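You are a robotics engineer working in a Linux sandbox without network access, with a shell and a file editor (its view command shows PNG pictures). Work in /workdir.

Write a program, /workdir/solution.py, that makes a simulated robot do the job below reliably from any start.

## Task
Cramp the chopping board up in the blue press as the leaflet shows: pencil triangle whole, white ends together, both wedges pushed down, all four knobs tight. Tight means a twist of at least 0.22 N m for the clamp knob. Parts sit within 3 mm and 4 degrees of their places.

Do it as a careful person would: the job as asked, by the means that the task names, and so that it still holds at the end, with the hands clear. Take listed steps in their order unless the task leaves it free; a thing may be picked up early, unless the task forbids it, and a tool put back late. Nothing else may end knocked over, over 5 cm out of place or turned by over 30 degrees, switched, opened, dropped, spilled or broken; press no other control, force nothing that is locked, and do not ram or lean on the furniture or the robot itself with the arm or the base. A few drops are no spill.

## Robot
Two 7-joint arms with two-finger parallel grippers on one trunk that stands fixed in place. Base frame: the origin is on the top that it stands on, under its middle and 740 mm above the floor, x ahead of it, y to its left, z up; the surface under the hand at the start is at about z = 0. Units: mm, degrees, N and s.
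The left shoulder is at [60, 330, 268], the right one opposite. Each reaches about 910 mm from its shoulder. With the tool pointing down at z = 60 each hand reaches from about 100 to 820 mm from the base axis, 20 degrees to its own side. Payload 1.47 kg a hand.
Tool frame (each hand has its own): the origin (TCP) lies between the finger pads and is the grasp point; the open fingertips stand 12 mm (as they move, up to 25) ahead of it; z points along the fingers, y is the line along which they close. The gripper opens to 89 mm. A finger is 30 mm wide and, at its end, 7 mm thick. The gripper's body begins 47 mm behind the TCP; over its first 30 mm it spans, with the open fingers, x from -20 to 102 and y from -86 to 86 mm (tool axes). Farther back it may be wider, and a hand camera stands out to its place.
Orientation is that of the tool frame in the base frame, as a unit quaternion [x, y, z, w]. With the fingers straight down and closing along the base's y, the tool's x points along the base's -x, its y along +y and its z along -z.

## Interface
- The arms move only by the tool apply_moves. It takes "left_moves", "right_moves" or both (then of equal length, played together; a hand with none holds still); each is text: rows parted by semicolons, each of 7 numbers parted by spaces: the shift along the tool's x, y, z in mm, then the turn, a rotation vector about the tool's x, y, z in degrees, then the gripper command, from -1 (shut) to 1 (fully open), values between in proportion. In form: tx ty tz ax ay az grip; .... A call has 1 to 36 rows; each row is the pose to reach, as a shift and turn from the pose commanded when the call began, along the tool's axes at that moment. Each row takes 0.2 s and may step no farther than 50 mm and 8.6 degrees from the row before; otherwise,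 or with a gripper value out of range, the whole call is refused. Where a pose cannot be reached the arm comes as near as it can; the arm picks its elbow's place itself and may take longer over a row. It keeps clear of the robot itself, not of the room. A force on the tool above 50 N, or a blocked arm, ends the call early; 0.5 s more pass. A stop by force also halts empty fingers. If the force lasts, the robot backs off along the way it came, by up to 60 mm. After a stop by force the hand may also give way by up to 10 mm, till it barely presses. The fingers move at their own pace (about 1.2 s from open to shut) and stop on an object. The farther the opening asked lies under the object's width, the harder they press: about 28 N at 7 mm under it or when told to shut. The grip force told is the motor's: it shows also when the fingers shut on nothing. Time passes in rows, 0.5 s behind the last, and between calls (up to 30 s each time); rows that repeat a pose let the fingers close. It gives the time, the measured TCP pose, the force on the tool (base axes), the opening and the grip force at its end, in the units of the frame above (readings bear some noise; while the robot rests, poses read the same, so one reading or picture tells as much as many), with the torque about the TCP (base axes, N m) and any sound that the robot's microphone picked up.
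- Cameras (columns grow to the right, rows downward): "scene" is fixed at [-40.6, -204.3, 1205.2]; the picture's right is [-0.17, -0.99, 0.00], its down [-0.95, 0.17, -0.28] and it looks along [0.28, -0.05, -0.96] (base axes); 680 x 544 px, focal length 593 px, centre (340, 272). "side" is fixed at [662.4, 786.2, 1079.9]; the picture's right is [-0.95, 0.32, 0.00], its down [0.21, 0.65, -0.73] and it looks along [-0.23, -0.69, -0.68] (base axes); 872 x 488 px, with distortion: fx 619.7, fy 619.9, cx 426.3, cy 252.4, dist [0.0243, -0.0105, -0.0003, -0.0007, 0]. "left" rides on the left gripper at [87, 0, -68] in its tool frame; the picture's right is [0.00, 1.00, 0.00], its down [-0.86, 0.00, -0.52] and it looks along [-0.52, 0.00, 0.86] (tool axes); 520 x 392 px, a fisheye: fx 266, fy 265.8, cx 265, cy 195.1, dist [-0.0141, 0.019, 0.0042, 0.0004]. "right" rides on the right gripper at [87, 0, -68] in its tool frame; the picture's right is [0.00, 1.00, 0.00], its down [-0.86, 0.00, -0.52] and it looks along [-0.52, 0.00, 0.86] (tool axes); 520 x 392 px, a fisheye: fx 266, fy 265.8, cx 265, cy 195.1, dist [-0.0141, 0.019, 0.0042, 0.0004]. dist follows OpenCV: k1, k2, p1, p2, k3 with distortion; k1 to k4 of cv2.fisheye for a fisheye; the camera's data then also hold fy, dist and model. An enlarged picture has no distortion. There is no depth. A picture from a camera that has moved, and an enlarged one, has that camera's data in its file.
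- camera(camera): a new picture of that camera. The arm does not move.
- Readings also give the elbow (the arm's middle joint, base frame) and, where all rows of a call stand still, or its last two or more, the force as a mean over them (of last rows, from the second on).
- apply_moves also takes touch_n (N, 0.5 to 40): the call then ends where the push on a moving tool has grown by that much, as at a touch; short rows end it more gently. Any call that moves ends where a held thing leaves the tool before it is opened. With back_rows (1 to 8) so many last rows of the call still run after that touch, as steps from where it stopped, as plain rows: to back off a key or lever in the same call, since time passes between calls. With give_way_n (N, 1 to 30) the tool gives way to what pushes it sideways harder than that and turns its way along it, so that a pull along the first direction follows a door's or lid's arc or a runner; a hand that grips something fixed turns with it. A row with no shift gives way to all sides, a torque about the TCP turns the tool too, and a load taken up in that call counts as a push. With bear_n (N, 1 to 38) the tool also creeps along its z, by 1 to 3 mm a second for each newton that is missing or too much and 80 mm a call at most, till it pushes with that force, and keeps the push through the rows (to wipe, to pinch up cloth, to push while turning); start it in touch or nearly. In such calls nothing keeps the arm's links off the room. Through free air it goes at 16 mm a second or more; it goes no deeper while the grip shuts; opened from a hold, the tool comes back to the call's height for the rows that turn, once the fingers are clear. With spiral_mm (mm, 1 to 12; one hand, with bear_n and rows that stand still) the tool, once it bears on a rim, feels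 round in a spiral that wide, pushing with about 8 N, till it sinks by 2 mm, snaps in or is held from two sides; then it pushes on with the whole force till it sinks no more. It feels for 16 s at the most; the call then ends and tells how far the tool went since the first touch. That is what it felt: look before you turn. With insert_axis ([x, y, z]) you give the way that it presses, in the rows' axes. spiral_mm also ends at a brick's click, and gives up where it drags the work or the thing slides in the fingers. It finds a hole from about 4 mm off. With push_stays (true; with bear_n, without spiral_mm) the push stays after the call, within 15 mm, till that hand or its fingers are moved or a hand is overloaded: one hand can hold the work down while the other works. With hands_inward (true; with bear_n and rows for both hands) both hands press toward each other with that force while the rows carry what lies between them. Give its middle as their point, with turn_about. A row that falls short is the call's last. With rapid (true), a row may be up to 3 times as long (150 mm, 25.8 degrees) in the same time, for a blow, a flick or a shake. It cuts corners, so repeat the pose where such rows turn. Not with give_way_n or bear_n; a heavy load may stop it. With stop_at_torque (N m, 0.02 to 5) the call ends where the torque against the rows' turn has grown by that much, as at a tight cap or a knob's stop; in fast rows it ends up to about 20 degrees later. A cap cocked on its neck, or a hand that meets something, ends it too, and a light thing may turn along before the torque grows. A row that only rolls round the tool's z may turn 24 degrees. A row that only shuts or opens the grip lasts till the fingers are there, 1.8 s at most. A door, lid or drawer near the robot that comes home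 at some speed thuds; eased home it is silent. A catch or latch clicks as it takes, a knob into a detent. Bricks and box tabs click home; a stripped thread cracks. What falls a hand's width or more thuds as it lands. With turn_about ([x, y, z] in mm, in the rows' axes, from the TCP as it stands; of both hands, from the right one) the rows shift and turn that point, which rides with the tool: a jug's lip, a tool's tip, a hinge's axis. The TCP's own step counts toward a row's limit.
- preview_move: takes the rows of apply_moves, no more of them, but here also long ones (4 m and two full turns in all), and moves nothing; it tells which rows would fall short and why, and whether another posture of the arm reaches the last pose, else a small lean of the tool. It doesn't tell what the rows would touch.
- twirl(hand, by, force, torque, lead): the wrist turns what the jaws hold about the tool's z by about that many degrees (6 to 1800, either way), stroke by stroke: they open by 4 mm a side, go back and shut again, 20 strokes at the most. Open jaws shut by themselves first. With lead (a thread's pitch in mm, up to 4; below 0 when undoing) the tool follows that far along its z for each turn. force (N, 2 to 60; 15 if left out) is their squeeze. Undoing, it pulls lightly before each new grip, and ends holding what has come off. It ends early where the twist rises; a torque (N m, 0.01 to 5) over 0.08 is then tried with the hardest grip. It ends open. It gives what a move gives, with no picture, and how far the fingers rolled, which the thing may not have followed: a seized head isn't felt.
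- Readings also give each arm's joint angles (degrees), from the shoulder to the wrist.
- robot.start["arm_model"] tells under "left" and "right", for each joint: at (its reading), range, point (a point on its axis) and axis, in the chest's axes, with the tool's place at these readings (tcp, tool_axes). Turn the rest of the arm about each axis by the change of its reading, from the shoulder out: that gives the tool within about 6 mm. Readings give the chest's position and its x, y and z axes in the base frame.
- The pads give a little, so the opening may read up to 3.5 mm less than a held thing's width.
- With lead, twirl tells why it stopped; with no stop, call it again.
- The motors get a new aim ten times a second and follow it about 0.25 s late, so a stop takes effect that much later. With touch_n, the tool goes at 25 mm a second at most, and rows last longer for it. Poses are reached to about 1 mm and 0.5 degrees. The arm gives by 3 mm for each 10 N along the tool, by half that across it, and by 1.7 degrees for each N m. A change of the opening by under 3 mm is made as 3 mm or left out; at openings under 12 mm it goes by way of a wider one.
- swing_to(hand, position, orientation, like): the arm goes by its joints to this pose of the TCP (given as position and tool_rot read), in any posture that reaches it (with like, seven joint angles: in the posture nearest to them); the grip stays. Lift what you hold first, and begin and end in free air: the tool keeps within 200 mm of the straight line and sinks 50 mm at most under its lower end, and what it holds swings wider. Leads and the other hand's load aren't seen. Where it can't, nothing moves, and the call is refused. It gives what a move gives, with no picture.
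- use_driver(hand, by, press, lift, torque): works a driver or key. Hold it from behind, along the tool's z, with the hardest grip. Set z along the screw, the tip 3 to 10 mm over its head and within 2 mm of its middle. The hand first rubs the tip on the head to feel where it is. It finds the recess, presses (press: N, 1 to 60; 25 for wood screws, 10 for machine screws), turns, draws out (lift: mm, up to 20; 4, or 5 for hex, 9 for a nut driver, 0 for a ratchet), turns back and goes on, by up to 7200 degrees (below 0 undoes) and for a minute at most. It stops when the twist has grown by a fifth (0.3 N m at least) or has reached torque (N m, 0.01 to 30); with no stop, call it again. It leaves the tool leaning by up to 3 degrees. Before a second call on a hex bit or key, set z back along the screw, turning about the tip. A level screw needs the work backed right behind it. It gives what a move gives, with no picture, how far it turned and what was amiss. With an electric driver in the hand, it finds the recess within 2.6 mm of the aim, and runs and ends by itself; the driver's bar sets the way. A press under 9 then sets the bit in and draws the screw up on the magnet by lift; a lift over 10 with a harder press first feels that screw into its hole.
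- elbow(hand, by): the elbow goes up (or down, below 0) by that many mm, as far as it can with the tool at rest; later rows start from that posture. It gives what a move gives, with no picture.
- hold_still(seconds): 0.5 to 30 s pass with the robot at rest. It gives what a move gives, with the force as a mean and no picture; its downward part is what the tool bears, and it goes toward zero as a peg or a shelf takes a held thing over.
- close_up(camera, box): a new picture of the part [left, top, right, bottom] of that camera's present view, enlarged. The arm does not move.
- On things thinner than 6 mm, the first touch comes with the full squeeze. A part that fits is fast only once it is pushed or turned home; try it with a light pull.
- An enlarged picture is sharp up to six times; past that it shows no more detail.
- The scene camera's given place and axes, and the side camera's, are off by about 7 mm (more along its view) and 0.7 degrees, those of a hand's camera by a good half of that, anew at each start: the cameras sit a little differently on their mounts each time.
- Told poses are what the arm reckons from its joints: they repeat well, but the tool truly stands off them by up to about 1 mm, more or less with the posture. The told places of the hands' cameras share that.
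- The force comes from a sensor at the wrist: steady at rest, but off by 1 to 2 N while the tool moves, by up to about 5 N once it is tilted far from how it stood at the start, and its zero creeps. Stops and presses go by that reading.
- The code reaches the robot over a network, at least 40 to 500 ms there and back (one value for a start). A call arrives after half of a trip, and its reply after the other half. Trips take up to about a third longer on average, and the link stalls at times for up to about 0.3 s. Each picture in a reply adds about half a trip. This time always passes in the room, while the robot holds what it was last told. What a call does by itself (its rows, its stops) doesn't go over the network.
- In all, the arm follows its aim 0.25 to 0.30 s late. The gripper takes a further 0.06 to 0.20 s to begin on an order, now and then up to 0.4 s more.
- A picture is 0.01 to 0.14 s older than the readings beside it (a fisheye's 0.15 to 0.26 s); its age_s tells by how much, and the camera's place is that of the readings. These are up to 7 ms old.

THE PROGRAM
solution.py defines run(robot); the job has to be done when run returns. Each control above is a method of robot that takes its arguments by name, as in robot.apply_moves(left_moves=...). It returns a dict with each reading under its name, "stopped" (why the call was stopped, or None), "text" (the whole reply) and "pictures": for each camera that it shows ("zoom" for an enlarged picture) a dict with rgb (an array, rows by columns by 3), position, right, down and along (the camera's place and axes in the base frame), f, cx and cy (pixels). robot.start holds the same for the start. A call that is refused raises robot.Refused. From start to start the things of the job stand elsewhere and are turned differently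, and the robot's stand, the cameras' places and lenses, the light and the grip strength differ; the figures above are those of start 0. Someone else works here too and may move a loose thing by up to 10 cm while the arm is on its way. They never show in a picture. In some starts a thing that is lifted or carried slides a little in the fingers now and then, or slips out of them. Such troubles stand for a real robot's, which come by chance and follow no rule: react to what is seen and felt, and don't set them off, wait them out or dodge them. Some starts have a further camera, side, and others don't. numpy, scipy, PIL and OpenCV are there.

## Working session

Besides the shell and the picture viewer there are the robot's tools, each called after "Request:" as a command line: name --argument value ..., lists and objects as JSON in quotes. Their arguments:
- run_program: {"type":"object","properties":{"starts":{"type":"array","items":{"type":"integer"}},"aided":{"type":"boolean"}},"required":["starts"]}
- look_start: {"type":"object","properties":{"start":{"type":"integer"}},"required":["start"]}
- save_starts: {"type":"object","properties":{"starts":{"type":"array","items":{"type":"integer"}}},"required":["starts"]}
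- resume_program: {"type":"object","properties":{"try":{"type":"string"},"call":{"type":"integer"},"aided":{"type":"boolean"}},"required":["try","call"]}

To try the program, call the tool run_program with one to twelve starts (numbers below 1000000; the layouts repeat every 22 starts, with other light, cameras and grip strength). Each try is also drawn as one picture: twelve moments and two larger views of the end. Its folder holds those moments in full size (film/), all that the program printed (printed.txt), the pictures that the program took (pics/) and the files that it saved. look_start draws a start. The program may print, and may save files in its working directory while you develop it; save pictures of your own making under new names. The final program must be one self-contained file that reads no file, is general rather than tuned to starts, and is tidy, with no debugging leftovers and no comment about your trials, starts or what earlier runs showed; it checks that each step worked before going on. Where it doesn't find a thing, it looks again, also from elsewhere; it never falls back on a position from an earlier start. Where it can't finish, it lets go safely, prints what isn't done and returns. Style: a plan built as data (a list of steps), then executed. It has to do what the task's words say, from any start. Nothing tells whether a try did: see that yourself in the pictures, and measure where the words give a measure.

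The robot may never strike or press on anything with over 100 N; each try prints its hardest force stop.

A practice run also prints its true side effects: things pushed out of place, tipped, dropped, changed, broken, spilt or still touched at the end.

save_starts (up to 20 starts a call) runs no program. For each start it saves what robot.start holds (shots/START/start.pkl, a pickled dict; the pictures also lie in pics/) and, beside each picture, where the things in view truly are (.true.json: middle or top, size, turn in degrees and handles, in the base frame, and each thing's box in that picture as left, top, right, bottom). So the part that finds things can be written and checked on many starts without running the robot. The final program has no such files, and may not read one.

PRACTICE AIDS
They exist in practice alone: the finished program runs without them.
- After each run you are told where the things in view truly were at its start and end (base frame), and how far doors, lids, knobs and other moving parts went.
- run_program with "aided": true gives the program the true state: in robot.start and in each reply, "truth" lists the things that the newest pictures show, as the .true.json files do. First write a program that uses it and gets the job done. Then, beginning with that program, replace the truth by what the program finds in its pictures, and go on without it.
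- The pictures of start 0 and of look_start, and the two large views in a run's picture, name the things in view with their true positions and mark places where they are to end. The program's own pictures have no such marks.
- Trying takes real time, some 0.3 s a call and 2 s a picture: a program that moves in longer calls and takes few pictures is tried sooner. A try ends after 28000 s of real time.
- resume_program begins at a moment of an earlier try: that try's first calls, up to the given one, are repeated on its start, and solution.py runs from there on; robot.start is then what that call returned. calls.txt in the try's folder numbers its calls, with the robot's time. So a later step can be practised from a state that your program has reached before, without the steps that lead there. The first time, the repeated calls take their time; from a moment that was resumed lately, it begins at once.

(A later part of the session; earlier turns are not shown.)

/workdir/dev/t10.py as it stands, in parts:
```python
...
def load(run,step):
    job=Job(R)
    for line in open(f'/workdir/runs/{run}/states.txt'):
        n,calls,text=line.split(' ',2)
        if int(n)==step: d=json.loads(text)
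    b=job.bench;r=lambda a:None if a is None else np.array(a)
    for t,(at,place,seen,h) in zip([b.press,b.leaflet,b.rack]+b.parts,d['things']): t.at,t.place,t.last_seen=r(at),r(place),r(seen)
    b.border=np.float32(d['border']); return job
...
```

```bash
cd /workdir && cat src/a_geo.py src/c_bench.py
```

```text
"""Cramps the chopping board up in the blue press, as the leaflet shows.

Both hand cameras survey the bench and are calibrated on the press. PLAN, at the
end of the file, lists the leaflet's steps; each step fetches its part, looks at
how it lies in the fingers, puts it in place by touch and checks the result.
Units are mm, degrees and N. Poses are 4 x 4 matrices. The press's frame has x
toward its back fence and y toward its side fence, with the origin on the bench.
"""
import itertools
from collections import namedtuple

import cv2
import numpy as np
from numpy.linalg import inv, norm
from scipy.optimize import linear_sum_assignment
from scipy.spatial.transform import Rotation


class Trouble(Exception):
    """Something did not work, so that the step has to be tried again."""


# ---------------------------------------------------------------- geometry

def pose(shift=(0, 0, 0), turn=(0, 0, 0)):
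    matrix = np.eye(4)
    matrix[:3, :3] = cv2.Rodrigues(np.radians(np.array(turn, float)))[0]
    matrix[:3, 3] = shift
    return matrix


def flat(x=0.0, y=0.0, z=0.0, yaw=0.0):
    return pose((x, y, z), (0, 0, yaw))


def turned(x=0.0, y=0.0, z=0.0):
    return pose(turn=(x, y, z))


FLIPPED = DOWN = turned(x=180)


def moved(matrix, points):
    return np.asarray(points, float) @ matrix[:3, :3].T + matrix[:3, 3]


def turn_of(matrix):
    return Rotation.from_matrix(matrix[:3, :3]).as_rotvec(degrees=True)


def yaw_of(matrix):
    return np.degrees(np.arctan2(matrix[1, 0], matrix[0, 0]))


def level(matrix):
    """The upright frame that has the same origin and heading."""
    return flat(*matrix[:3, 3], yaw_of(matrix))


def raised(matrix, by):
    return flat(z=by) @ matrix


def backed(tool, by):
    return tool @ flat(z=-by)


def between(first, last, share):
    way = inv(first) @ last
    return first @ pose(share * way[:3, 3], share * turn_of(way))


def tilt_of(matrix):
    return np.degrees(np.arccos(np.clip(matrix[2, 2], -1, 1)))


def unit(vectors):
    return vectors / (norm(vectors, axis=-1, keepdims=True) + 1e-12)


def wrapped(angle):
    return (angle + 180) % 360 - 180


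def ramp(value, low, high):
    return np.clip((value - low) / (high - low), 0, 1)


def block(x, y, z, top_x=None, top_y=None):
    """The two end faces of a box, or of a tapered one."""
    def face(xs, ys, height):
        (x0, x1), (y0, y1) = sorted(xs), sorted(ys)
        return [(x0, y0, height), (x1, y0, height), (x1, y1, height), (x0, y1, height)]
    return np.array([face(x, y, z[0]), face(top_x or x, top_y or y, z[1])], float)


def centred(length, width, height):
    return block((-length / 2, length / 2), (-width / 2, width / 2), (-height / 2, height / 2))


def post(x, y, radius, z, sides=8):
    """The two end faces of an upright cylinder."""
    angles = np.arange(sides) * 2 * np.pi / sides
    return np.array([[(x + radius * np.cos(a), y + radius * np.sin(a), h) for a in angles] for h in z])


class Shape:
    """A body made of convex prisms, with its planes, edges and points on its skin."""

    def __init__(self, prisms, spacing=7.0):
        self.prisms = prisms
        self.corners = np.concatenate([prism.reshape(-1, 3) for prism in prisms])
        self.size = np.ptp(self.corners, axis=0)
        self.radius = norm(self.corners, axis=1).max()
        self.planes, edges, skin = [], [], []
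        for low, top in prisms:
            n = len(low)
            faces = [np.array([low[i], low[(i + 1) % n], top[(i + 1) % n], top[i]]) for i in range(n)] + [low, top]
            middle = (low.mean(0) + top.mean(0)) / 2
            normals = unit(np.array([np.cross(f[2] - f[0], f[3] - f[1]) for f in faces]))
            normals *= np.sign([normal @ (f.mean(0) - middle) for normal, f in zip(normals, faces)])[:, None]
            self.planes.append((normals, np.array([normal @ f[0] for normal, f in zip(normals, faces)])))
            for i in range(n):
                edges += [(low[i], low[(i + 1) % n], normals[i], normals[n]),
                          (top[i], top[(i + 1) % n], normals[i], normals[n + 1]),
                          (low[i], top[i], normals[i], normals[i - 1])]
            for face, normal in zip(faces, normals):
                quads = [face] if len(face) == 4 else [
                    (face[i], face[(i + 1) % n], face.mean(0), face.mean(0)) for i in range(n)]
                for a, b, c, d in quads:
                    s, t = (np.linspace(0, 1, int(norm(side) / spacing) + 2) for side in (b - a, d - a))
                    s, t = (grid.reshape(-1, 1) for grid in np.meshgrid(s, t))
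                    points = (1 - t) * (a + s * (b - a)) + t * (d + s * (c - d))
                    skin.append(np.hstack([points, np.tile(normal, (len(points), 1))]))
        self.edges = np.array(edges)
        self.skin, self.skin_normals = np.hsplit(np.concatenate(skin), 2)
        self.points = np.unique(self.skin.round(2), axis=0)
        first, last, normal_a, normal_b = self.edges.transpose(1, 0, 2)
        lengths = norm(last - first, axis=1)
        counts = np.int32(np.ceil(lengths / max(self.radius / 5, 10)))
        edge = np.repeat(np.arange(len(counts)), counts)
        share = np.concatenate([(np.arange(count) + 0.5) / count for count in counts])[:, None]
        self.edge_spots = (first[edge] + share * (last - first)[edge], unit(last - first)[edge],
                           normal_a[edge], normal_b[edge], np.float32(lengths / counts)[edge])

    def distance(self, points):
        """How far points stay from the body at least; below zero inside."""
        return np.min([(points @ normals.T - offsets).max(-1) for normals, offsets in self.planes], axis=0)

    def hides(self, points, eye):
        hidden = np.zeros(len(points), bool)
        for normals, offsets in self.planes:
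            rate = (eye - points) @ normals.T
            share = (offsets - 0.3 - points @ normals.T) / np.where(np.abs(rate) < 1e-9, 1e-9, rate)
            enters = np.where(rate <= -1e-9, share, 0).max(1).clip(0)
            hidden |= enters < np.where(rate > -1e-9, share, 1).min(1).clip(None, 1)
        return hidden


class Thing:
    """A shape somewhere on the bench."""

    def __init__(self, name, kind, shape, at=None):
        self.name, self.kind, self.shape, self.at = name, kind, shape, at
        self.last_seen = self.place = self.height = None

    def lose(self):
        if self.at is not None:
            self.last_seen, self.at = self.at, None

    def put(self, at):
        """Notes where it is; strips and bars are the same either way up."""
        self.at = at @ FLIPPED if self.kind in ("strip", "bar") and at[2, 2] < 0 else at

    def distance(self, points):
        return self.shape.distance(moved(inv(self.at), points))

    def top(self):
        return moved(self.at, self.shape.corners)[:, 2].max()


# ---------------------------------------------------------------- the things of the job

RAIL_TOP, BOARD_TOP, BAR_TOP, STUD_TOP = 30.0, 50.0, 72.0, 82.0
SIDE_FENCE, BACK_FENCE, STUD_X, STUD_Y = 142.0, 111.0, 75.0, 172.0
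WEDGE_SLOPE = np.degrees(np.arctan(5 / 60))
STAVE_WIDTHS = (34, 44, 38, 46, 36, 42)
STRIP_WIDTH = 16
STAVE_PLACES = SIDE_FENCE - STRIP_WIDTH - np.cumsum(STAVE_WIDTHS) + np.array(STAVE_WIDTHS) / 2
PENCIL_TRIANGLE = np.array([(-52, 111), (52, 111), (0, -101)], float)

PRESS = Shape([block((-109.5, 124.5), (-194.5, 194.5), (0, 12)),
               block((60, 90), (-190, 190), (12, RAIL_TOP)),
               block((-90, -60), (-190, 190), (12, RAIL_TOP)),
               block((-105, 105), (SIDE_FENCE, 158), (12, 46)),
               block((BACK_FENCE, 124.5), (-110, 120), (12, 44)),
               block((-56, 56), (-185, -136.5), (12, 48), top_y=(-185, -142.5))]
              + [post(x, y, 3.8, (RAIL_TOP, STUD_TOP)) for x in (-STUD_X, STUD_X) for y in (-STUD_Y, STUD_Y)], 15)
LEAFLET = Shape([block((0, 200), (-210, 210), (0, 262), top_x=(138, 146))], 40)
SHEET = Shape([block((0, 2), (-210, 210), (0, 262), top_x=(139, 141))], 40)
RACK = Shape([block((-25, 25), ys, (0, 28)) for ys in ((-42, -28.5), (-16.5, 16.5), (28.5, 42))], 10)
STRIP = Shape([centred(200, STRIP_WIDTH, 18)])
BAR = Shape([centred(380, 28, 22)])
WEDGE = Shape([block((-4, 4), (-15, 15), (-30, 30), top_x=(-9, 9))], 5)
KNOB = Shape([post(0, 0, 9.6, (-15, 0), 12), post(0, 0, 17, (0, 13), 16)], 6)
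STAVES = [Shape([centred(220, width, 20)]) for width in STAVE_WIDTHS]

ARM_BASES = {"left": np.array([60.0, 330.0]), "right": np.array([60.0, -330.0])}
COLUMNS = [Thing("column", "robot", Shape([post(0, 0, radius, (0, height), 12)], 200), flat(x, y))
           for (x, y), radius, height in [(ARM_BASES["left"], 68, 340), (ARM_BASES["right"], 68, 340),
                                          ((0, 0), 70, 340)]]
SHOULDERS = {side: Thing("shoulder", "robot", Shape([post(0, 0, 120, (170, 600), 12)], 200), flat(*base))
             for side, base in ARM_BASES.items()}


def fingertip(opening):
    """How far the fingertips stand ahead of the tool's origin."""
    return float(np.interp(opening, (0, 10, 18, 28, 35, 45, 55, 70, 89),
                           (24.5, 25.1, 25.4, 25.2, 24.7, 23.7, 22, 18.8, 12.5)))


Gripper = namedtuple("Gripper", "fingers points")
GRIPPERS = {}
GRIPPER_BODY = Shape([block((-38, 38), (-53, 53), (-47, -130)), block((20, 106), (-40, 40), (-50, -92)),
                      block((-60, -30), (-35, 35), (-85, -130)), post(0, 0, 55, (-130, -270))], 22)

WRIST = Shape([post(0, 0, 95, (-175, -320))], 40)


def gripper(opening):
    """The hand's shape at this opening, in the tool's frame."""
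    opening = round(opening)
    if opening not in GRIPPERS:
        tip, prisms = fingertip(opening), []
        for side in (-1, 1):
            def span(inner, outer):
                return side * (opening / 2 + inner), side * (opening / 2 + outer)
            prisms += [block((-15, 15), span(0, 7), (tip, tip - 5.5)),
                       block((-15, 15), span(0, 12.5), (tip - 5.5, tip - 36)),
                       block((-17, 17), span(0, 14), (tip - 36, tip - 64), top_y=span(-8, 42))]
        fingers = Shape(prisms, 8)
        GRIPPERS[opening] = Gripper(fingers, np.vstack([fingers.points, GRIPPER_BODY.points]))
    return GRIPPERS[opening]


def hand_points(tool, opening):
    """Points on the hand at that pose; where it leans far, on the wrist too."""
    points = gripper(opening).points
    return moved(tool, np.vstack([points, WRIST.points]) if tilt_of(tool @ DOWN) > 30 else points)


def clearance(points, things, enough=30.0):
    """The least distance between the points and the things, up to what is enough."""
    low, high, least = points.min(0), points.max(0), enough
    for thing in things:
        corners = moved(thing.at, thing.shape.corners)
        near, far = corners.min(0) - least - 0.1, corners.max(0) + least + 0.1
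        if least > 0 and ((high < near) | (low > far)).any():
            continue
        close = points[((points > np.minimum(near, corners.min(0))) & (points < np.maximum(far, corners.max(0)))).all(1)]
        if len(close):
            least = min(least, thing.distance(close).min())
    return least


# ---------------------------------------------------------------- the bench

WHOLE_AREA = ((0, 800), (-1000, 450))
GOOD_FIT = 0.52


def around(point, reach):
    return tuple((value - reach, value + reach) for value in point[:2])


class Bench:
    """Where the press, the leaflet, the rack and the parts are, as far as they have been seen."""

    def __init__(self):
        self.press = Thing("press", "press", PRESS)
        self.leaflet = Thing("leaflet", "leaflet", LEAFLET)
        self.rack = Thing("rack", "rack", RACK)
        self.staves = [Thing(f"stave {k + 1}", "stave", shape) for k, shape in enumerate(STAVES)]
        self.parts = self.staves + [
            Thing(kind, kind, shape) for kind, shape, count in
            (("strip", STRIP, 2), ("wedge", WEDGE, 2), ("bar", BAR, 2), ("knob", KNOB, 4)) for _ in range(count)]
        self.border = None

    def things(self, without=None):
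        return [thing for thing in [self.press, self.leaflet, self.rack] + COLUMNS + self.parts
                if thing.at is not None and thing is not without]

    def near(self, at, reach, without=None):
        return [thing for thing in self.things(without)
                if norm(thing.at[:2, 3] - at[:2, 3]) < reach + thing.shape.radius]

    def find_press(self, views):
        image = plan_view("press", views, WHOLE_AREA, 20)
        score, x, y, yaw = spot(image, WHOLE_AREA, rectangle(*PRESS.size[:2]), np.arange(-90, 90, 2), 1, (99, 99))[0]
        if score < 0.5:
            raise Trouble("the press is not in sight")
        self.press.at, _ = settle(PRESS, flat(x, y, 0, yaw) @ flat(-7.5), views, (9, 7, 5, 3, 2))

    def find_leaflet(self, views):
        foot = [((3, 25), (-205, 205), 1.0), ((-25, -3), (-205, 205), -0.6),
                ((-5, 8), (220, 240), -0.2), ((-5, 8), (-240, -220), -0.2)]
        image = plan_view("leaflet", views, WHOLE_AREA, 0, [self.press])
        score, x, y, yaw = spot(image, WHOLE_AREA, foot, np.arange(-60, 61, 2), 1, (99, 99))[0]
        if score < 0.3:
            raise Trouble("the leaflet is not in sight")
        self.leaflet.at, _ = settle(SHEET, flat(x, y, 0, yaw), views, (9, 7, 5, 3, 2))

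    def find_rack(self, views):
        slots = [((-24, 24), (side * 17.5, side * 27.5), 0.5) for side in (-1, 1)]
        teeth = [((-24, 24), (-15, 15), -0.5), ((-24, 24), (30, 41), -0.25), ((-24, 24), (-41, -30), -0.25)]
        pattern = [(xs, sorted(ys), weight) for xs, ys, weight in slots + teeth]
        image = plan_view("rack", views, WHOLE_AREA, 28, [self.press, self.leaflet])
        best = GOOD_FIT
        for score, x, y, yaw in spot(image, WHOLE_AREA, pattern, np.arange(0, 180, 10), 4, (30, 30)):
            at, fit = settle(RACK, flat(x, y, 0, yaw), views, (3, 2, 1.5))
            if score > 0.3 and fit.support > best:
                best, self.rack.at = fit.support, at

    def judge(self, part, at, views, spans=(5, 3, 2, 1.5), free=False):
        """Fits the part near that pose; returns a score, the pose, and the share of it that is in sight."""
        blockers = self.near(at, part.shape.radius + 120, part)
        at, fit = settle(part.shape, at, views, spans, blockers, free)
        score = fit.support * ramp(likeness(part.kind, part.shape, at, views, blockers) or 0, 0, 0.8)
        better = by_holes(at, views) if part.kind == "bar" and abs(at[2, 2]) > 0.9999 else at
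        return (0.3 * score, at, fit.seen) if better is None else (score, better, fit.seen)

    def fits_in(self, part, at):
        core = moved(at, 0.5 * part.shape.points)
        return clearance(core, self.near(at, part.shape.radius, part), 1) > 0

    def recognise(self, staves, at, views):
        """Tells by its pencil marks which of the staves lies there, and which way round."""
        scores = pencil_match(at, views)
        k, way = np.unravel_index(scores.argmax(), scores.shape)
        stave = self.staves[k] if scores.max() > 0.65 and self.staves[k] in staves else None
        return stave, at @ flat(yaw=180 * way)

    def sightings(self, parts, views, area):
        """Places where one of these parts of a kind may be standing on the bench, as (score, part, pose)."""
        first = parts[0]
        length, width, height = first.shape.size
        long, resting = length > 100, flat(z=-first.shape.corners[:, 2].min())
        width = 40 if len(parts) > 1 and first.kind == "stave" else width + 2
        image = plan_view(first.kind, views, area, (0.9 if long else 0.75) * height, [self.press, self.leaflet])
        peaks = spot(image, area, rectangle(max(length, 28), width), np.arange(0, 180, 3 if long else 30),
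                     2 + sum(part.kind == first.kind for part in self.parts), (max(0.6 * length, 33), max(0.8 * width, 20)))
        found = []
        for (score, x, y, yaw), turn in itertools.product(peaks, range(0, 180, 45) if first.kind == "wedge" else [0]):
            part, at = first, flat(x, y, 0, yaw + turn) @ resting
            if score < 0.25 or not self.fits_in(part, at):
                continue
            if first.kind == "stave":
                part, at = self.recognise(parts, settle(STAVES[2], at, views, (5, 3))[0], views)
            if part:
                score, at, seen = self.judge(part, at, views, (7, 5, 3, 2, 1.5))
                found.append((score * ramp(seen, 0.2, 0.6), part, at))
        return sorted(found, key=lambda sighting: -sighting[0])

    def find_parts(self, parts, views, area):
        """Looks for those of the parts that are missing, standing on the bench as usual."""
        for kind in dict.fromkeys(part.kind for part in parts):
            missing = [part for part in parts if part.kind == kind and part.at is None]
            for score, seen_part, at in self.sightings(missing, views, area) if missing else ():
                part = next((part for part in missing if part.at is None and part.shape is seen_part.shape), None)
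                if score > GOOD_FIT and part and self.fits_in(part, at):
                    part.at = at

    def find_fallen(self, part, views, area):
        """Poses that a part may have, however it lies, as (score, pose) with the likeliest first."""
        found, middle = [], flat(*np.mean(area, axis=1))
        guesses = hunt(part, views, area, self.near(middle, np.ptp(area, axis=1).max(), part))
        if part.last_seen is not None and norm((part.last_seen - self.press.at)[:2, 3]) < 200:
            guesses += [(raised(part.last_seen, height - part.last_seen[2, 3]), True) for height in range(52, 100, 7)]
        for at, leans in guesses:
            score, at, seen = self.judge(part, at, views, (3, 2, 1.5, 1), leans)
            if part.kind == "stave":
                faces = sorted((at, at @ FLIPPED), key=lambda face: face[2, 2])
                stave, at = next((known for known in (self.recognise(self.staves, face, views) for face in faces)
                                  if known[0]), (part, faces[0]))
                score *= stave is part
            if self.fits_in(part, at):
                found.append((score * ramp(seen, 0.2, 0.6) - 0.06 * leans, at))
        return sorted(found, key=lambda sighting: -sighting[0])

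    def refresh(self, view):
        """Follows the loose parts that this view shows well; one that is gone is sought nearby."""
        gone = []
        for part in self.parts:
            if part.at is not None and part.place is None and norm(part.at[:3, 3] - view.at[:3, 3]) < 400:
                score, at, seen = self.judge(part, part.at, [view])
                for slide in (-30, -15, 15, 30) if seen > 0.75 and score < 0.88 and part.kind in ("stave", "strip") else ():
                    other = self.judge(part, part.at @ flat(slide), [view])
                    if other[0] > score + 0.05 and other[2] > 0.75:
                        score, at, seen = other
                if seen > 0.75 and score > GOOD_FIT:
                    part.at = at
                elif seen > 0.6 and score < 0.8 * GOOD_FIT:
                    gone.append(part)
        for part in gone:
            part.lose()
        for part in gone:
            self.find_parts([part], [view], around(part.last_seen[:3, 3], 130 + part.shape.radius))

    def mark_border(self):
        """Notes the part of the bench that the things take up: anywhere in it a part can be put down."""
        corners = [moved(thing.at, thing.shape.corners)[:, :2] for thing in self.parts + [self.press] if thing.at is not None]
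        self.border = cv2.convexHull(np.float32(np.concatenate(corners)))

    def free_places(self, part, resting, room):
        """Poses of the part, resting so on the bench with that much room around it, the nearest first."""
        points = np.stack(np.meshgrid(np.arange(*WHOLE_AREA[0], 25), np.arange(*WHOLE_AREA[1], 25)), -1).reshape(-1, 2)
        for x, y in points[np.argsort(norm(points - part.last_seen[:2, 3], axis=1))]:
            if cv2.pointPolygonTest(self.border, (float(x), float(y)), True) > 25:
                for yaw in range(0, 360, 45):
                    at = flat(x, y, 0, yaw) @ resting
                    inside = all(cv2.pointPolygonTest(self.border, (float(a), float(b)), False) > 0
                                 for a, b, _ in moved(at, part.shape.corners))
                    if inside and clearance(moved(at, part.shape.points), self.things(part), room) >= room:
                        yield at
```

```bash
cd /workdir && for s in 2 6; do echo == $s; grep -v '^$' runs/025_start$s/printed.txt | grep -B7 -A3 'refused a move' | cut -c1-230 | head -40; done
```

```text
== 2
#152   grip(right 66.00) -> None | (261.9,126.2,60.6 y5.0 t0.4) f[ 0.  -0.1  0.2] m[ 1  1 -1] w66.0
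#153   feel(right (261.7,126.2,30.5 y5.0 t0.0) 5 5) -> False | (261.2,126.3,30.5 y5.0 t0.3) f[ 0.  -0.1  0.2] m[1 3 0] w66.0
#154   grip(right 0) -> None | (261.2,126.3,30.7 y5.0 t0.3) f[-0.1 -0.6  0.8] m[-7 20  9] w46.0
#154   lose(stave 4(241.8,124.4,10.0 y5.0 t0.0)) -> None 
#155 t339 >> lower_onto_rails((0.0,-13.0,40.0 y0.0 t0.0) 16.50 0)
#155 t339 >> unwind(right)
    elbow {'hand': 'right', 'by': 250} [-80.9, 16.0, 142.5, 107.9, -9.6, 85.4, 69.6]
!!TROUBLE the right arm refused a move: it found no way there; nothing moved
#158 t343 >> recover()
#158 t343 >> put_aside(right)
#158 t343 >> spare_place(right stave 4None (-19.6,0.0,20.6 y0.0 t0.0) (0.0,0.0,10.0 y0.0 t0.0) 0 {})
#158   lose(stave 4None) -> None 
#158   spare_place(right stave 4None (-19.6,0.0,20.6 y0.0 t0.0) (0.0,0.0,10.0 y0.0 t0.0) 0 {}) -> (250.0,-550.0,10.0 y0.0 t0.0) 
#158 t343 >> set_down(right (250.0,-550.0,10.0 y0.0 t0.0))
#158 t343 >> unwind(right)
    elbow {'hand': 'right', 'by': 250} [-83.5, 16.6, 145.0, 108.9, -9.3, 84.8, 69.4]
!!TROUBLE the right arm refused a move: it found no way there; nothing moved
#161 t348 ===== 5 lay stave 4 {'name': 'stave 4', 'y': np.float64(-13.0), 'depth': 13, 'gap': 16.5} real385
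#161 t348 >> search(stave 4None)
#161 t348 >> search_near(stave 4None [241.8 124.4  10. ])
--
#185   grip(right 58.00) -> None | (284.3,-31.1,94.2 y3.1 t34.8) f[-0.1 -0.5 -0.7] m[ 7  5 -4] w58.0 part(-59.2,237.7,88.5 y3.1 t34.8)
#186   feel(right (284.2,-31.0,31.7 y3.0 t35.0) 5 5) -> False | (284.7,-30.8,31.3 y2.8 t35.1) f[ 0.  -0.6 -0.6] m[ 9  6 -5] w58.0 part(-58.9,238.0,25.7 y2.8 t35.1)
#187   grip(right 0) -> None | (284.6,-31.2,31.3 y3.1 t34.9) f[ 0.2 -0.9  0.1] m[ 0 22 -2] w46.0 part(-58.9,237.5,25.6 y3.1 t34.9)
#187   lose(stave 4(269.2,-34.8,10.0 y3.0 t0.0)) -> None 
#188 t424 >> set_down(right (375.0,-575.0,110.0 y45.0 t90.0))
#188 t424 >> unwind(right)
    elbow {'hand': 'right', 'by': 250} [-86.7, 15.4, 145.9, 108.1, -8.5, 85.3, 58.1]
!!TROUBLE the right arm refused a move: it found no way there; nothing moved
#191 t428 >> recover()
#191 t428 >> put_aside(right)
#191 t428 >> spare_place(right stave 4None (-0.6,0.0,26.4 y-0.0 t35.0) (0.0,0.0,110.0 y0.0 t90.0) 1 {})
#191   lose(stave 4None) -> None 
#191   spare_place(right stave 4None (-0.6,0.0,26.4 y-0.0 t35.0) (0.0,0.0,110.0 y0.0 t90.0) 1 {}) -> (375.0,-575.0,110.0 y45.0 t90.0) 
#191 t428 >> set_down(right (375.0,-575.0,110.0 y45.0 t90.0))
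#191 t428 >> unwind(right)
    elbow {'hand': 'right', 'by': 250} [-86.7, 16.4, 146.2, 109.0, -9.3, 84.6, 58.6]
!!TROUBLE the right arm refused a move: it found no way there; nothing moved
#194 t434 ===== 5 lay stave 4 {'name': 'stave 4', 'y': np.float64(-13.0), 'depth': 13, 'gap': 16.5} real476
#194 t434 >> search(stave 4None)
== 6
#153   grip(right 58.00) -> None | (259.0,128.6,60.3 y2.5 t0.1) f[-0.9  0.2  0.3] m[ -1 -12  -1] w58.0
#154   feel(right (259.4,129.3,30.5 y2.6 t0.0) 5 5) -> False | (259.2,129.1,30.5 y2.6 t0.2) f[-0.6  0.   0.4] m[ 2 -9  0] w58.0
#155   grip(right 0) -> None | (259.3,129.2,30.8 y2.6 t0.0) f[-0.3 -0.7  0.7] m[ 5 10  6] w46.0
#155   lose(stave 4(239.4,128.4,10.0 y2.6 t0.0)) -> None 
#156 t361 >> lower_onto_rails((0.0,-13.0,40.0 y0.0 t0.0) 16.50 0)
#156 t361 >> unwind(right)
    elbow {'hand': 'right', 'by': 250} [-83.8, 16.2, 145.2, 108.7, -9.1, 84.9, 72.3]
!!TROUBLE the right arm refused a move: it found no way there; nothing moved
#159 t366 >> recover()
#159 t366 >> put_aside(right)
#159 t366 >> spare_place(right stave 4None (-19.9,0.0,20.8 y-0.0 t0.0) (0.0,0.0,10.0 y0.0 t0.0) 0 {})
#159   lose(stave 4None) -> None 
#159   spare_place(right stave 4None (-19.9,0.0,20.8 y-0.0 t0.0) (0.0,0.0,10.0 y0.0 t0.0) 0 {}) -> (250.0,-550.0,10.0 y0.0 t0.0) 
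#159 t366 >> set_down(right (250.0,-550.0,10.0 y0.0 t0.0))
#159 t366 >> unwind(right)
    elbow {'hand': 'right', 'by': 250} [-83.8, 16.2, 145.2, 108.7, -9.1, 84.9, 72.3]
!!TROUBLE the right arm refused a move: it found no way there; nothing moved
#162 t371 ===== 5 lay stave 4 {'name': 'stave 4', 'y': np.float64(-13.0), 'depth': 13, 'gap': 16.5} real399
#162 t371 >> search(stave 4None)
#162 t371 >> search_near(stave 4None [239.4 128.4  10. ])
--
#184   grip(right 66.00) -> None | (289.8,-38.4,76.6 y7.0 t0.3) f[-1.2  0.2  0.3] m[ -2 -18  -1] w66.4 part(-44.2,229.7,55.8 y6.9 t0.3)
#185   feel(right (290.5,-38.5,38.0 y7.3 t0.0) 5 5) -> False | (290.7,-38.8,37.5 y7.6 t0.3) f[-1.2  0.   0.2] m[  0 -18  -2] w66.4 part(-43.3,229.1,16.8 y7.5 t0.3)
#186   grip(right 0) -> None | (290.9,-38.6,37.7 y7.6 t0.2) f[-1.6 -0.6  1. ] m[  5 -33  -4] w46.0 part(-42.9,229.2,16.8 y7.5 t0.2)
#186   lose(stave 4(270.6,-41.0,10.0 y7.3 t0.0)) -> None 
#187 t429 >> lower_onto_rails((0.0,-13.0,40.0 y0.0 t0.0) 16.50 0)
#187 t429 >> unwind(right)
    elbow {'hand': 'right', 'by': 250} [-80.3, 17.6, 139.6, 108.4, -11.2, 85.3, 54.0]
!!TROUBLE the right arm refused a move: it found no way there; nothing moved
#190 t433 >> recover()
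#190 t433 >> put_aside(right)
#190 t433 >> spare_place(right stave 4None (-20.5,0.0,27.6 y-0.0 t0.0) (0.0,0.0,10.0 y0.0 t0.0) 0 {})
#190   lose(stave 4None) -> None 
#190   spare_place(right stave 4None (-20.5,0.0,27.6 y-0.0 t0.0) (0.0,0.0,10.0 y0.0 t0.0) 0 {}) -> (275.0,-550.0,10.0 y0.0 t0.0) 
#190 t433 >> set_down(right (275.0,-550.0,10.0 y0.0 t0.0))
#190 t433 >> unwind(right)
    elbow {'hand': 'right', 'by': 250} [-107.6, 13.7, 162.0, 108.9, -4.1, 84.3, 47.6]
!!TROUBLE the right arm refused a move: it found no way there; nothing moved
#193 t438 ===== 5 lay stave 4 {'name': 'stave 4', 'y': np.float64(-13.0), 'depth': 13, 'gap': 16.5} real469
#193 t438 >> search(stave 4None)
```

```bash
cd /workdir && grep -v '^$' runs/025_start2/printed.txt | grep -E 'travel\(right|elbow|swing_to|unwind|=====' | sed -E 's/ -> None err\[[^]]*\]//; s/\{.hand.*\}//' | cut -c1-130 | sed -n '1,75p'
```

```text
#0 t0 ===== 0 survey the bench {} real0
#1   travel(right (300.9,-674.0,360.0 y-55.0 t0.0)) q[-48. -11.  -6. 107.  -1.  84.   1.]
    elbow  [-55.9, -15.6, -41.9, 107.0, -10.2, 84.7, 9.0]
#14   travel(right (289.9,-780.0,331.6 y0.0 t25.0)) q[-50.  -2. -23. 107.  25.  69. -80.]
#16   travel(right (469.9,-780.0,331.6 y0.0 t25.0)) q[-41.  14. -16.  89.  27.  66. -64.]
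#18   travel(right (469.9,-530.0,331.6 y0.0 t25.0)) q[-32. -21.   0. 129.  16.  52. -39.]
    elbow  [-53.8, -43.4, -3.8, 142.4, 19.9, 67.8, -62.5]
#21   travel(right (289.9,-560.0,331.6 y0.0 t25.0)) q[-54. -43.  -4. 142.  20.  68. -62.]
    elbow  [-8.6, -51.2, 14.2, 147.7, 11.6, 57.9, -1.1]
#24   travel(right (389.9,-280.0,331.6 y0.0 t25.0)) q[ -9. -51.  14. 148.  12.  58.  -1.]
    elbow  [0.3, -49.9, 8.0, 147.9, 3.9, 57.0, 5.4]
#27   travel(right (300.9,-674.0,360.0 y-55.0 t0.0)) q[-30. -12. -22. 107.  -5.  84.   4.]
    elbow  [-81.8, -12.1, -20.3, 107.2, -4.2, 83.9, 3.7]
    elbow  [-5.3, -35.0, 16.0, 153.2, 10.4, 61.3, 111.0]
#41   travel(right (345.2,-269.6,190.0 y-108.0 t0.0)) q[ -5. -35.  16. 153.  10.  61. 111.]
#43   travel(right (345.2,-269.6,190.0 y12.0 t0.0)) q[ 20. -34.  -8. 154.  -5.  60.   4.]
    elbow  [27.6, -34.9, -14.6, 153.6, -9.2, 60.9, -112.0]
#46   travel(right (345.2,-269.6,190.0 y132.0 t0.0)) q[  28.  -35.  -15.  154.   -9.   61. -112.]
#47 t108 ===== 1 lay a strip at the side fence {'name': 'strip', 'y': 134, 'depth': 12, 'gap': 16.5} real155
#48   travel(right (523.5,-212.1,136.3 y108.4 t20.0)) q[  30.   12.  -25.  119.   29.   58. -120.]
#50   travel(right (501.7,-147.9,61.3 y108.5 t0.0)) q[ 42.  17. -20. 126.  10.  38. -93.]
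#55   travel(right (325.2,-152.7,130.9 y0.0 t0.0)) q[ 43. -21. -10. 155.  -5.  47.  38.]
#62   travel(right (315.7,-127.3,123.5 y0.0 t12.0) 0) q[ 47. -24. -15. 160.   7.  36.  28.]
    elbow  [26.4, -38.6, -11.1, 163.4, 16.2, 49.8, -82.7]
#69   travel(right (315.7,-194.7,166.3 y90.0 t20.0)) q[ 26. -39. -11. 163.  16.  50. -83.]
#70 t176 ===== 2 lay stave 1 {'name': 'stave 1', 'y': np.float64(109.0), 'depth': 13, 'gap': 16.5} real214
    elbow  [-37.0, -28.8, -26.3, 162.1, 8.7, 34.8, -68.0]
#72   travel(right (257.0,-594.8,136.3 y-0.1 t20.0)) q[-37. -29. -26. 162.   9.  35. -68.]
#74   travel(right (335.5,-595.0,61.8 y-0.0 t0.0)) q[-33.   2. -11. 147.   1.  31. -44.]
#79   travel(right (331.2,-177.7,131.9 y0.0 t0.0)) q[  0. -26.  29. 156.  17.  49.  15.]
#87   travel(right (315.7,-161.3,123.5 y0.0 t12.0) 0) q[  7. -28.  22. 162.  31.  44.   5.]
#93   travel(right (315.7,-219.7,166.3 y90.0 t20.0)) q[ 20. -40. -11. 164.  16.  52. -88.]
#94 t222 ===== 3 lay stave 2 {'name': 'stave 2', 'y': np.float64(70.0), 'depth': 13, 'gap': 16.5} real260
#95   travel(right (385.5,-39.5,136.3 y-177.7 t20.0)) q[  42.   12.   -6.  116.   13.   69. -153.]
#97   travel(right (307.3,-44.1,60.3 y-177.6 t0.0)) q[  48.    1.    1.  148.    0.   32. -134.]
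#103   travel(right (331.3,-216.7,138.5 y0.0 t0.0)) q[ 33. -28. -10. 159.  -7.  50.  28.]
#111   travel(right (315.7,-205.3,123.5 y0.0 t12.0) 0) q[ 35. -33. -17. 166.   3.  42.  18.]
    elbow  [19.5, -42.3, -19.1, 163.9, 8.8, 55.5, -89.8]
#118   travel(right (315.8,-258.7,166.3 y90.0 t20.0)) q[ 20. -42. -19. 164.   9.  56. -90.]
#119 t273 ===== 4 lay stave 3 {'name': 'stave 3', 'y': np.float64(29.0), 'depth': 13, 'gap': 16.5} real310
    elbow  [10.6, -40.6, -10.1, 163.6, 16.2, 56.8, -95.9]
    elbow  [-65.8, -45.4, -2.9, 172.4, 22.7, 48.9, -87.3]
#122   travel(right (206.2,-538.3,136.3 y5.0 t20.0)) q[-66. -45.  -3. 172.  23.  49. -87.]
#124   travel(right (284.5,-531.5,61.4 y5.0 t0.0)) q[-65. -14.  26. 162.  12.  31. -56.]
    elbow  [2.1, -31.4, 13.7, 162.1, 9.4, 48.8, 7.7]
#130   travel(right (330.9,-257.7,130.5 y0.0 t0.0)) q[  2. -31.  14. 162.   9.  49.   8.]
#138   travel(right (315.8,-243.3,123.5 y0.0 t12.0) 0) q[  7. -34.   5. 166.  20.  47.  -3.]
    elbow  [-1.9, -39.1, -7.0, 162.2, 18.1, 60.5, -106.7]
#145   travel(right (315.8,-299.7,166.3 y90.0 t20.0)) q[  -2.  -39.   -7.  162.   18.   60. -107.]
#146 t322 ===== 5 lay stave 4 {'name': 'stave 4', 'y': np.float64(-13.0), 'depth': 13, 'gap': 16.5} real358
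    elbow  [-24.8, -14.9, 104.9, 131.5, -7.6, 40.0, 81.9]
#148   travel(right (183.6,120.0,136.3 y5.0 t20.0)) q[-25. -15. 105. 132.  -8.  40.  82.]
    elbow  [-91.1, -21.6, 156.5, 121.0, 13.5, 40.2, 51.4]
#151   travel(right (261.7,126.2,60.5 y5.0 t0.0)) q[-91. -22. 156. 121.  14.  40.  51.]
#155 t339 >> unwind(right)
    elbow  [-80.9, 16.0, 142.5, 107.9, -9.6, 85.4, 69.6]
#158 t343 >> unwind(right)
    elbow  [-83.5, 16.6, 145.0, 108.9, -9.3, 84.8, 69.4]
#161 t348 ===== 5 lay stave 4 {'name': 'stave 4', 'y': np.float64(-13.0), 'depth': 13, 'gap': 16.5} real385
#162   travel(right (268.3,124.4,226.3 y0.0 t20.0)) q[-75.  -2. 147. 118. -22.  56.  84.]
#165   travel(right (257.8,198.0,226.3 y180.0 t20.0)) q[ -95.  -29.  149.   82.   31.   86. -130.]
#167   travel(right (257.8,50.8,226.3 y180.0 t20.0)) q[ -85.   -2.  139.  116.   18.   76. -132.]
#170   travel(right (253.2,38.7,155.3 y0.0 t20.0)) q[-80.  10. 150. 141. -34.  45.  94.]
    elbow  [-81.4, 11.6, 131.8, 137.5, 7.9, 63.5, -132.4]
#174   travel(right (242.7,-35.0,155.3 y180.0 t20.0)) q[ -81.   12.  132.  138.    8.   64. -132.]
    elbow  [-101.4, 41.2, 159.7, 165.4, -41.0, 51.5, 87.4]
#178   travel(right (253.2,-108.6,155.3 y0.0 t20.0)) q[-101.   41.  160.  165.  -41.   52.   87.]
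#181   travel(right (327.2,-31.8,136.3 y-177.0 t20.0)) q[-100.   -7.  140.  125.   18.   67. -153.]
#184   travel(right (284.2,-31.0,93.7 y3.0 t35.0)) q[-99. -20. 137. 122.  33.  77.  16.]
#188 t424 >> unwind(right)
    elbow  [-86.7, 15.4, 145.9, 108.1, -8.5, 85.3, 58.1]
#191 t428 >> unwind(right)
    elbow  [-86.7, 16.4, 146.2, 109.0, -9.3, 84.6, 58.6]
#194 t434 ===== 5 lay stave 4 {'name': 'stave 4', 'y': np.float64(-13.0), 'depth': 13, 'gap': 16.5} real476
#195   travel(right (295.7,-34.8,226.3 y0.0 t20.0)) q[-90.  28. 153. 144. -36.  58.  83.]
```

```bash
cd /workdir && for s in 1 2 6 9 10 13; do echo "== $s unwinds: $(grep -c '>> unwind' runs/025_start$s/printed.txt) elbows: $(grep -c '^    elbow' runs/025_start$s/printed.txt)"; grep -A2 '>> unwind' runs/025_start$s/printed.txt | grep -E 'elbow|swing' | sed -E 's/\{.hand.: .(left|right).*\}/\1/' | cut -c1-100 | head -12; done
```

```text
== 1 unwinds: 0 elbows: 43
== 2 unwinds: 4 elbows: 52
    elbow right [-80.9, 16.0, 142.5, 107.9, -9.6, 85.4, 69.6]
    elbow right [-83.5, 16.6, 145.0, 108.9, -9.3, 84.8, 69.4]
    elbow right [-86.7, 15.4, 145.9, 108.1, -8.5, 85.3, 58.1]
    elbow right [-86.7, 16.4, 146.2, 109.0, -9.3, 84.6, 58.6]
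== 6 unwinds: 4 elbows: 64
    elbow right [-83.8, 16.2, 145.2, 108.7, -9.1, 84.9, 72.3]
    elbow right [-83.8, 16.2, 145.2, 108.7, -9.1, 84.9, 72.3]
    elbow right [-80.3, 17.6, 139.6, 108.4, -11.2, 85.3, 54.0]
    elbow right [-107.6, 13.7, 162.0, 108.9, -4.1, 84.3, 47.6]
== 9 unwinds: 0 elbows: 36
== 10 unwinds: 0 elbows: 37
== 13 unwinds: 0 elbows: 29
```

```bash
cd /workdir && for s in 2 6; do echo == $s; grep -v '^$' runs/025_start$s/printed.txt | grep -E 'travel\(right|elbow|swing_to|unwind|=====|TROUBLE' | sed -E 's/ -> None err\[[^]]*\]//; s/\{.hand.*\}//' | cut -c1-110 | awk '/===== 5/{n++} n>=3' | head -32; done; python3 - <<'E'
import pickle
d=pickle.load(open('shots/0/start.pkl','rb'))
m=d['arm_model']['right']
print(m)
E
```

```text
== 2
#194 t434 ===== 5 lay stave 4 {'name': 'stave 4', 'y': np.float64(-13.0), 'depth': 13, 'gap': 16.5} real476
#195   travel(right (295.7,-34.8,226.3 y0.0 t20.0)) q[-90.  28. 153. 144. -36.  58.  83.]
    elbow  [-25.6, 13.3, 81.3, 113.9, 3.3, 75.4, -124.5]
#199   travel(right (285.2,38.8,226.3 y180.0 t20.0)) q[ -26.   13.   81.  114.    3.   75. -124.]
    elbow  [66.4, -54.1, 12.6, 160.8, -9.7, 67.8, 77.7]
#203   travel(right (168.2,-108.5,226.3 y0.0 t20.0)) q[ 66. -54.  13. 161. -10.  68.  78.]
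#205   travel(right (420.6,16.4,155.3 y90.0 t20.0)) q[ 60.   4. -21. 129.  29.  37. -72.]
#207   travel(right (351.6,1.2,155.3 y180.0 t20.0)) q[  59.   11.  -18.  115.   18.   71. -147.]
#209   travel(right (479.1,-72.4,155.3 y180.0 t20.0)) q[  48.   24.  -24.   98.   18.   79. -163.]
    elbow  [74.1, -26.4, -25.0, 150.2, -26.0, 36.8, 31.4]
#213   travel(right (331.2,-33.5,206.3 y36.6 t20.0)) q[ 74. -26. -25. 150. -26.  37.  31.]
#215   travel(right (321.7,-34.2,183.6 y36.8 t12.1)) q[ 77.  -9. -22. 134. -17.  60.  28.]
    elbow  [36.1, -12.0, -85.0, 153.7, -23.6, 28.6, -27.6]
#223   travel(right (308.0,-575.0,47.7 y0.0 t1.1)) q[ 36. -12. -85. 154. -24.  29. -28.]
    elbow  [-20.9, -25.5, -31.1, 160.5, 5.5, 28.9, -55.3]
#228   travel(right (316.5,-575.0,136.3 y0.0 t20.0)) q[-21. -26. -31. 160.   6.  29. -55.]
    elbow  [22.3, -10.2, -68.4, 157.3, 82.6, 15.8, -126.8]
#231   travel(right (339.1,-575.9,62.9 y0.2 t35.0)) q[  22.  -10.  -68.  157.   83.   16. -127.]
#237   travel(right (359.6,-590.4,139.5 y-135.0 t55.0)) q[-30.  12. -38. 131.  57.  80.  34.]
#242   travel(right (333.6,-616.4,296.3 y45.0 t20.0)) q[ -26.  -16.  -28.  122.   12.   75. -101.]
#244   travel(right (408.0,-543.4,155.6 y44.9 t45.0)) q[-12.  12.   0. 120. -37.  79. -39.]
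#250   travel(right (219.0,-550.0,51.1 y180.0 t45.0)) q[-21.  13. -14. 140. -23.  68. 161.]
#254   travel(right (258.5,-550.0,136.3 y180.0 t20.0)) q[-22. -14. -17. 146. -18.  65. 153.]
#256   travel(right (181.8,-551.3,60.5 y-179.6 t0.0)) q[-35. -27. -34. 171. -27.  35. 136.]
    elbow  [19.6, -32.7, -14.0, 163.2, -10.3, 49.4, 14.5]
#263   travel(right (331.9,-299.7,130.1 y0.0 t0.0)) q[ 20. -33. -14. 163. -10.  49.  14.]
#271   travel(right (315.8,-289.3,123.5 y0.0 t12.0) 0) q[ 21. -38. -23. 168.  -2.  48.   4.]
    elbow  [-1.0, -37.4, -16.9, 160.2, 10.6, 61.5, -109.3]
#278   travel(right (315.8,-341.7,166.3 y90.0 t20.0)) q[  -1.  -37.  -17.  160.   11.   62. -109.]
#279 t642 ===== 6 lay stave 5 {'name': 'stave 5', 'y': np.float64(-54.0), 'depth': 13, 'gap': 16.5} real692
    elbow  [-52.5, -22.6, -35.3, 154.3, 10.2, 42.8, -91.0]
#281   travel(right (133.6,-660.1,136.3 y-2.4 t20.0)) q[-52. -23. -35. 154.  10.  43. -91.]
== 6
#193 t438 ===== 5 lay stave 4 {'name': 'stave 4', 'y': np.float64(-13.0), 'depth': 13, 'gap': 16.5} real469
#194   travel(right (297.1,-41.0,226.3 y0.0 t20.0)) q[-92.  29. 154. 145. -36.  58.  83.]
    elbow  [-17.2, 4.8, 68.8, 114.6, 11.5, 76.4, -132.0]
#198   travel(right (286.6,32.6,226.3 y180.0 t20.0)) q[ -17.    5.   69.  115.   12.   76. -132.]
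    elbow  [69.9, -55.6, 9.3, 161.7, -12.7, 69.0, 79.7]
#202   travel(right (169.6,-114.6,226.3 y0.0 t20.0)) q[ 70. -56.   9. 162. -13.  69.  80.]
#204   travel(right (286.3,86.7,155.3 y0.0 t20.0)) q[ 57.   2.  11. 130. -28.  44.  88.]
#207   travel(right (275.8,13.1,155.3 y180.0 t20.0)) q[  43.    3.    7.  126.   16.   66. -139.]
#209   travel(right (403.3,-60.5,155.3 y180.0 t20.0)) q[  38.   11.   -6.  114.   12.   72. -153.]
#211   travel(right (360.9,16.7,136.3 y-176.5 t20.0)) q[  43.   16.    0.  112.   13.   69. -147.]
#214   travel(right (320.3,3.1,102.7 y21.3 t43.2)) q[ 50.  17. -18. 122.  45.  72.  -6.]
!!TROUBLE a finger met something beside the stave 4
#218   travel(right (295.5,25.0,51.6 y-0.0 t0.0)) q[ 63.  10.  -6. 138.   2.  32.  55.]
#221 t508 ===== 5 lay stave 4 {'name': 'stave 4', 'y': np.float64(-13.0), 'depth': 13, 'gap': 16.5} real529
#222   travel(right (301.5,25.0,226.3 y0.0 t20.0)) q[ 62. -14.   1. 136. -22.  51.  76.]
#224   travel(right (174.0,98.6,226.3 y0.0 t20.0)) q[ 68.  -6.  15. 126. -21.  60.  94.]
#227   travel(right (291.0,-48.6,226.3 y180.0 t20.0)) q[  68.   -9.  -24.  126.   10.   78. -139.]
#230   travel(right (287.0,87.7,155.3 y0.0 t20.0)) q[ 65.   2.   3. 130. -28.  43.  87.]
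#233   travel(right (276.5,14.1,155.3 y180.0 t20.0)) q[  50.    3.    0.  125.   17.   66. -139.]
#236   travel(right (287.0,-59.5,155.3 y0.0 t20.0)) q[ 29. -28.  30. 158.  -6.  36.  61.]
#239   travel(right (361.2,18.4,136.3 y-175.7 t20.0)) q[  33.   16.   12.  111.   10.   69. -145.]
#242   travel(right (372.7,-23.9,103.3 y22.1 t43.3)) q[ 33.  22.  -7. 114.  38.  76.  -7.]
#248   travel(right (323.7,25.0,149.4 y-180.0 t55.1)) q[  24.   35.   16.   92.   24.   98. -145.]
#252   travel(right (358.5,25.0,296.3 y180.0 t20.0)) q[  27.    9.   17.   95.   11.   91. -137.]
#255   travel(right (326.5,25.0,226.3 y0.0 t20.0)) q[ 25. -14.  33. 134. -12.  48.  66.]
#257   travel(right (199.0,98.6,226.3 y0.0 t20.0)) q[ 30.  -9.  48. 126. -15.  56.  87.]
    elbow  [65.9, -36.7, 9.1, 152.2, -16.0, 59.3, 81.1]
#260   travel(right (199.0,-48.6,226.3 y0.0 t20.0)) q[ 66. -37.   9. 152. -16.  59.  81.]
#262   travel(right (348.8,14.7,155.3 y0.0 t20.0)) q[ 53.  -5.   2. 139. -27.  37.  76.]
#264   travel(right (221.3,-59.0,155.3 y0.0 t20.0)) q[ 62. -30.   8. 161. -22.  45.  84.]
#266   travel(right (348.8,-132.6,155.3 y0.0 t20.0)) q[ 50. -28. -11. 161. -32.  35.  63.]
#268   travel(right (321.6,-98.2,153.9 y42.2 t20.0)) q[ 65. -33. -28. 164. -29.  28.  20.]
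{'at': [-87.79, -15.24, -0.91, 120.43, -0.25, 74.81, 91.41], 'range': [[-175.0, 175.0], [-116.0, 118.0], [-175.0, 175.0], [-3.0, 181.0], [-175.0, 175.0], [-95.0, 178.0], [-175.0, 175.0]], 'point': [[60.0, -330.0, 0.0], [60.0, -330.0, 0.0], [57.0, -253.0, 282.7], [58.2, -303.7, 296.5], [66.4, -654.4, 281.5], [66.4, -654.4, 281.5], [68.2, -730.4, 184.5]], 'axis': [[0.0, 0.0, 1.0], [0.9993, 0.0385, 0.0], [-0.0101, 0.2627, 0.9648], [0.9997, 0.0232, 0.0042], [0.0235, -0.9648, -0.2621], [0.9997, 0.0244, -0.0001], [-0.0001, 0.0001, -1.0]], 'slides': [False, False, False, False, False, False, False], 'tcp': [68.2, -730.4, 34.7], 'tool_axes': [[-1.0, 0.0002, 0.0001], [0.0002, 1.0, 0.0001], [-0.0001, 0.0001, -1.0]]}
```

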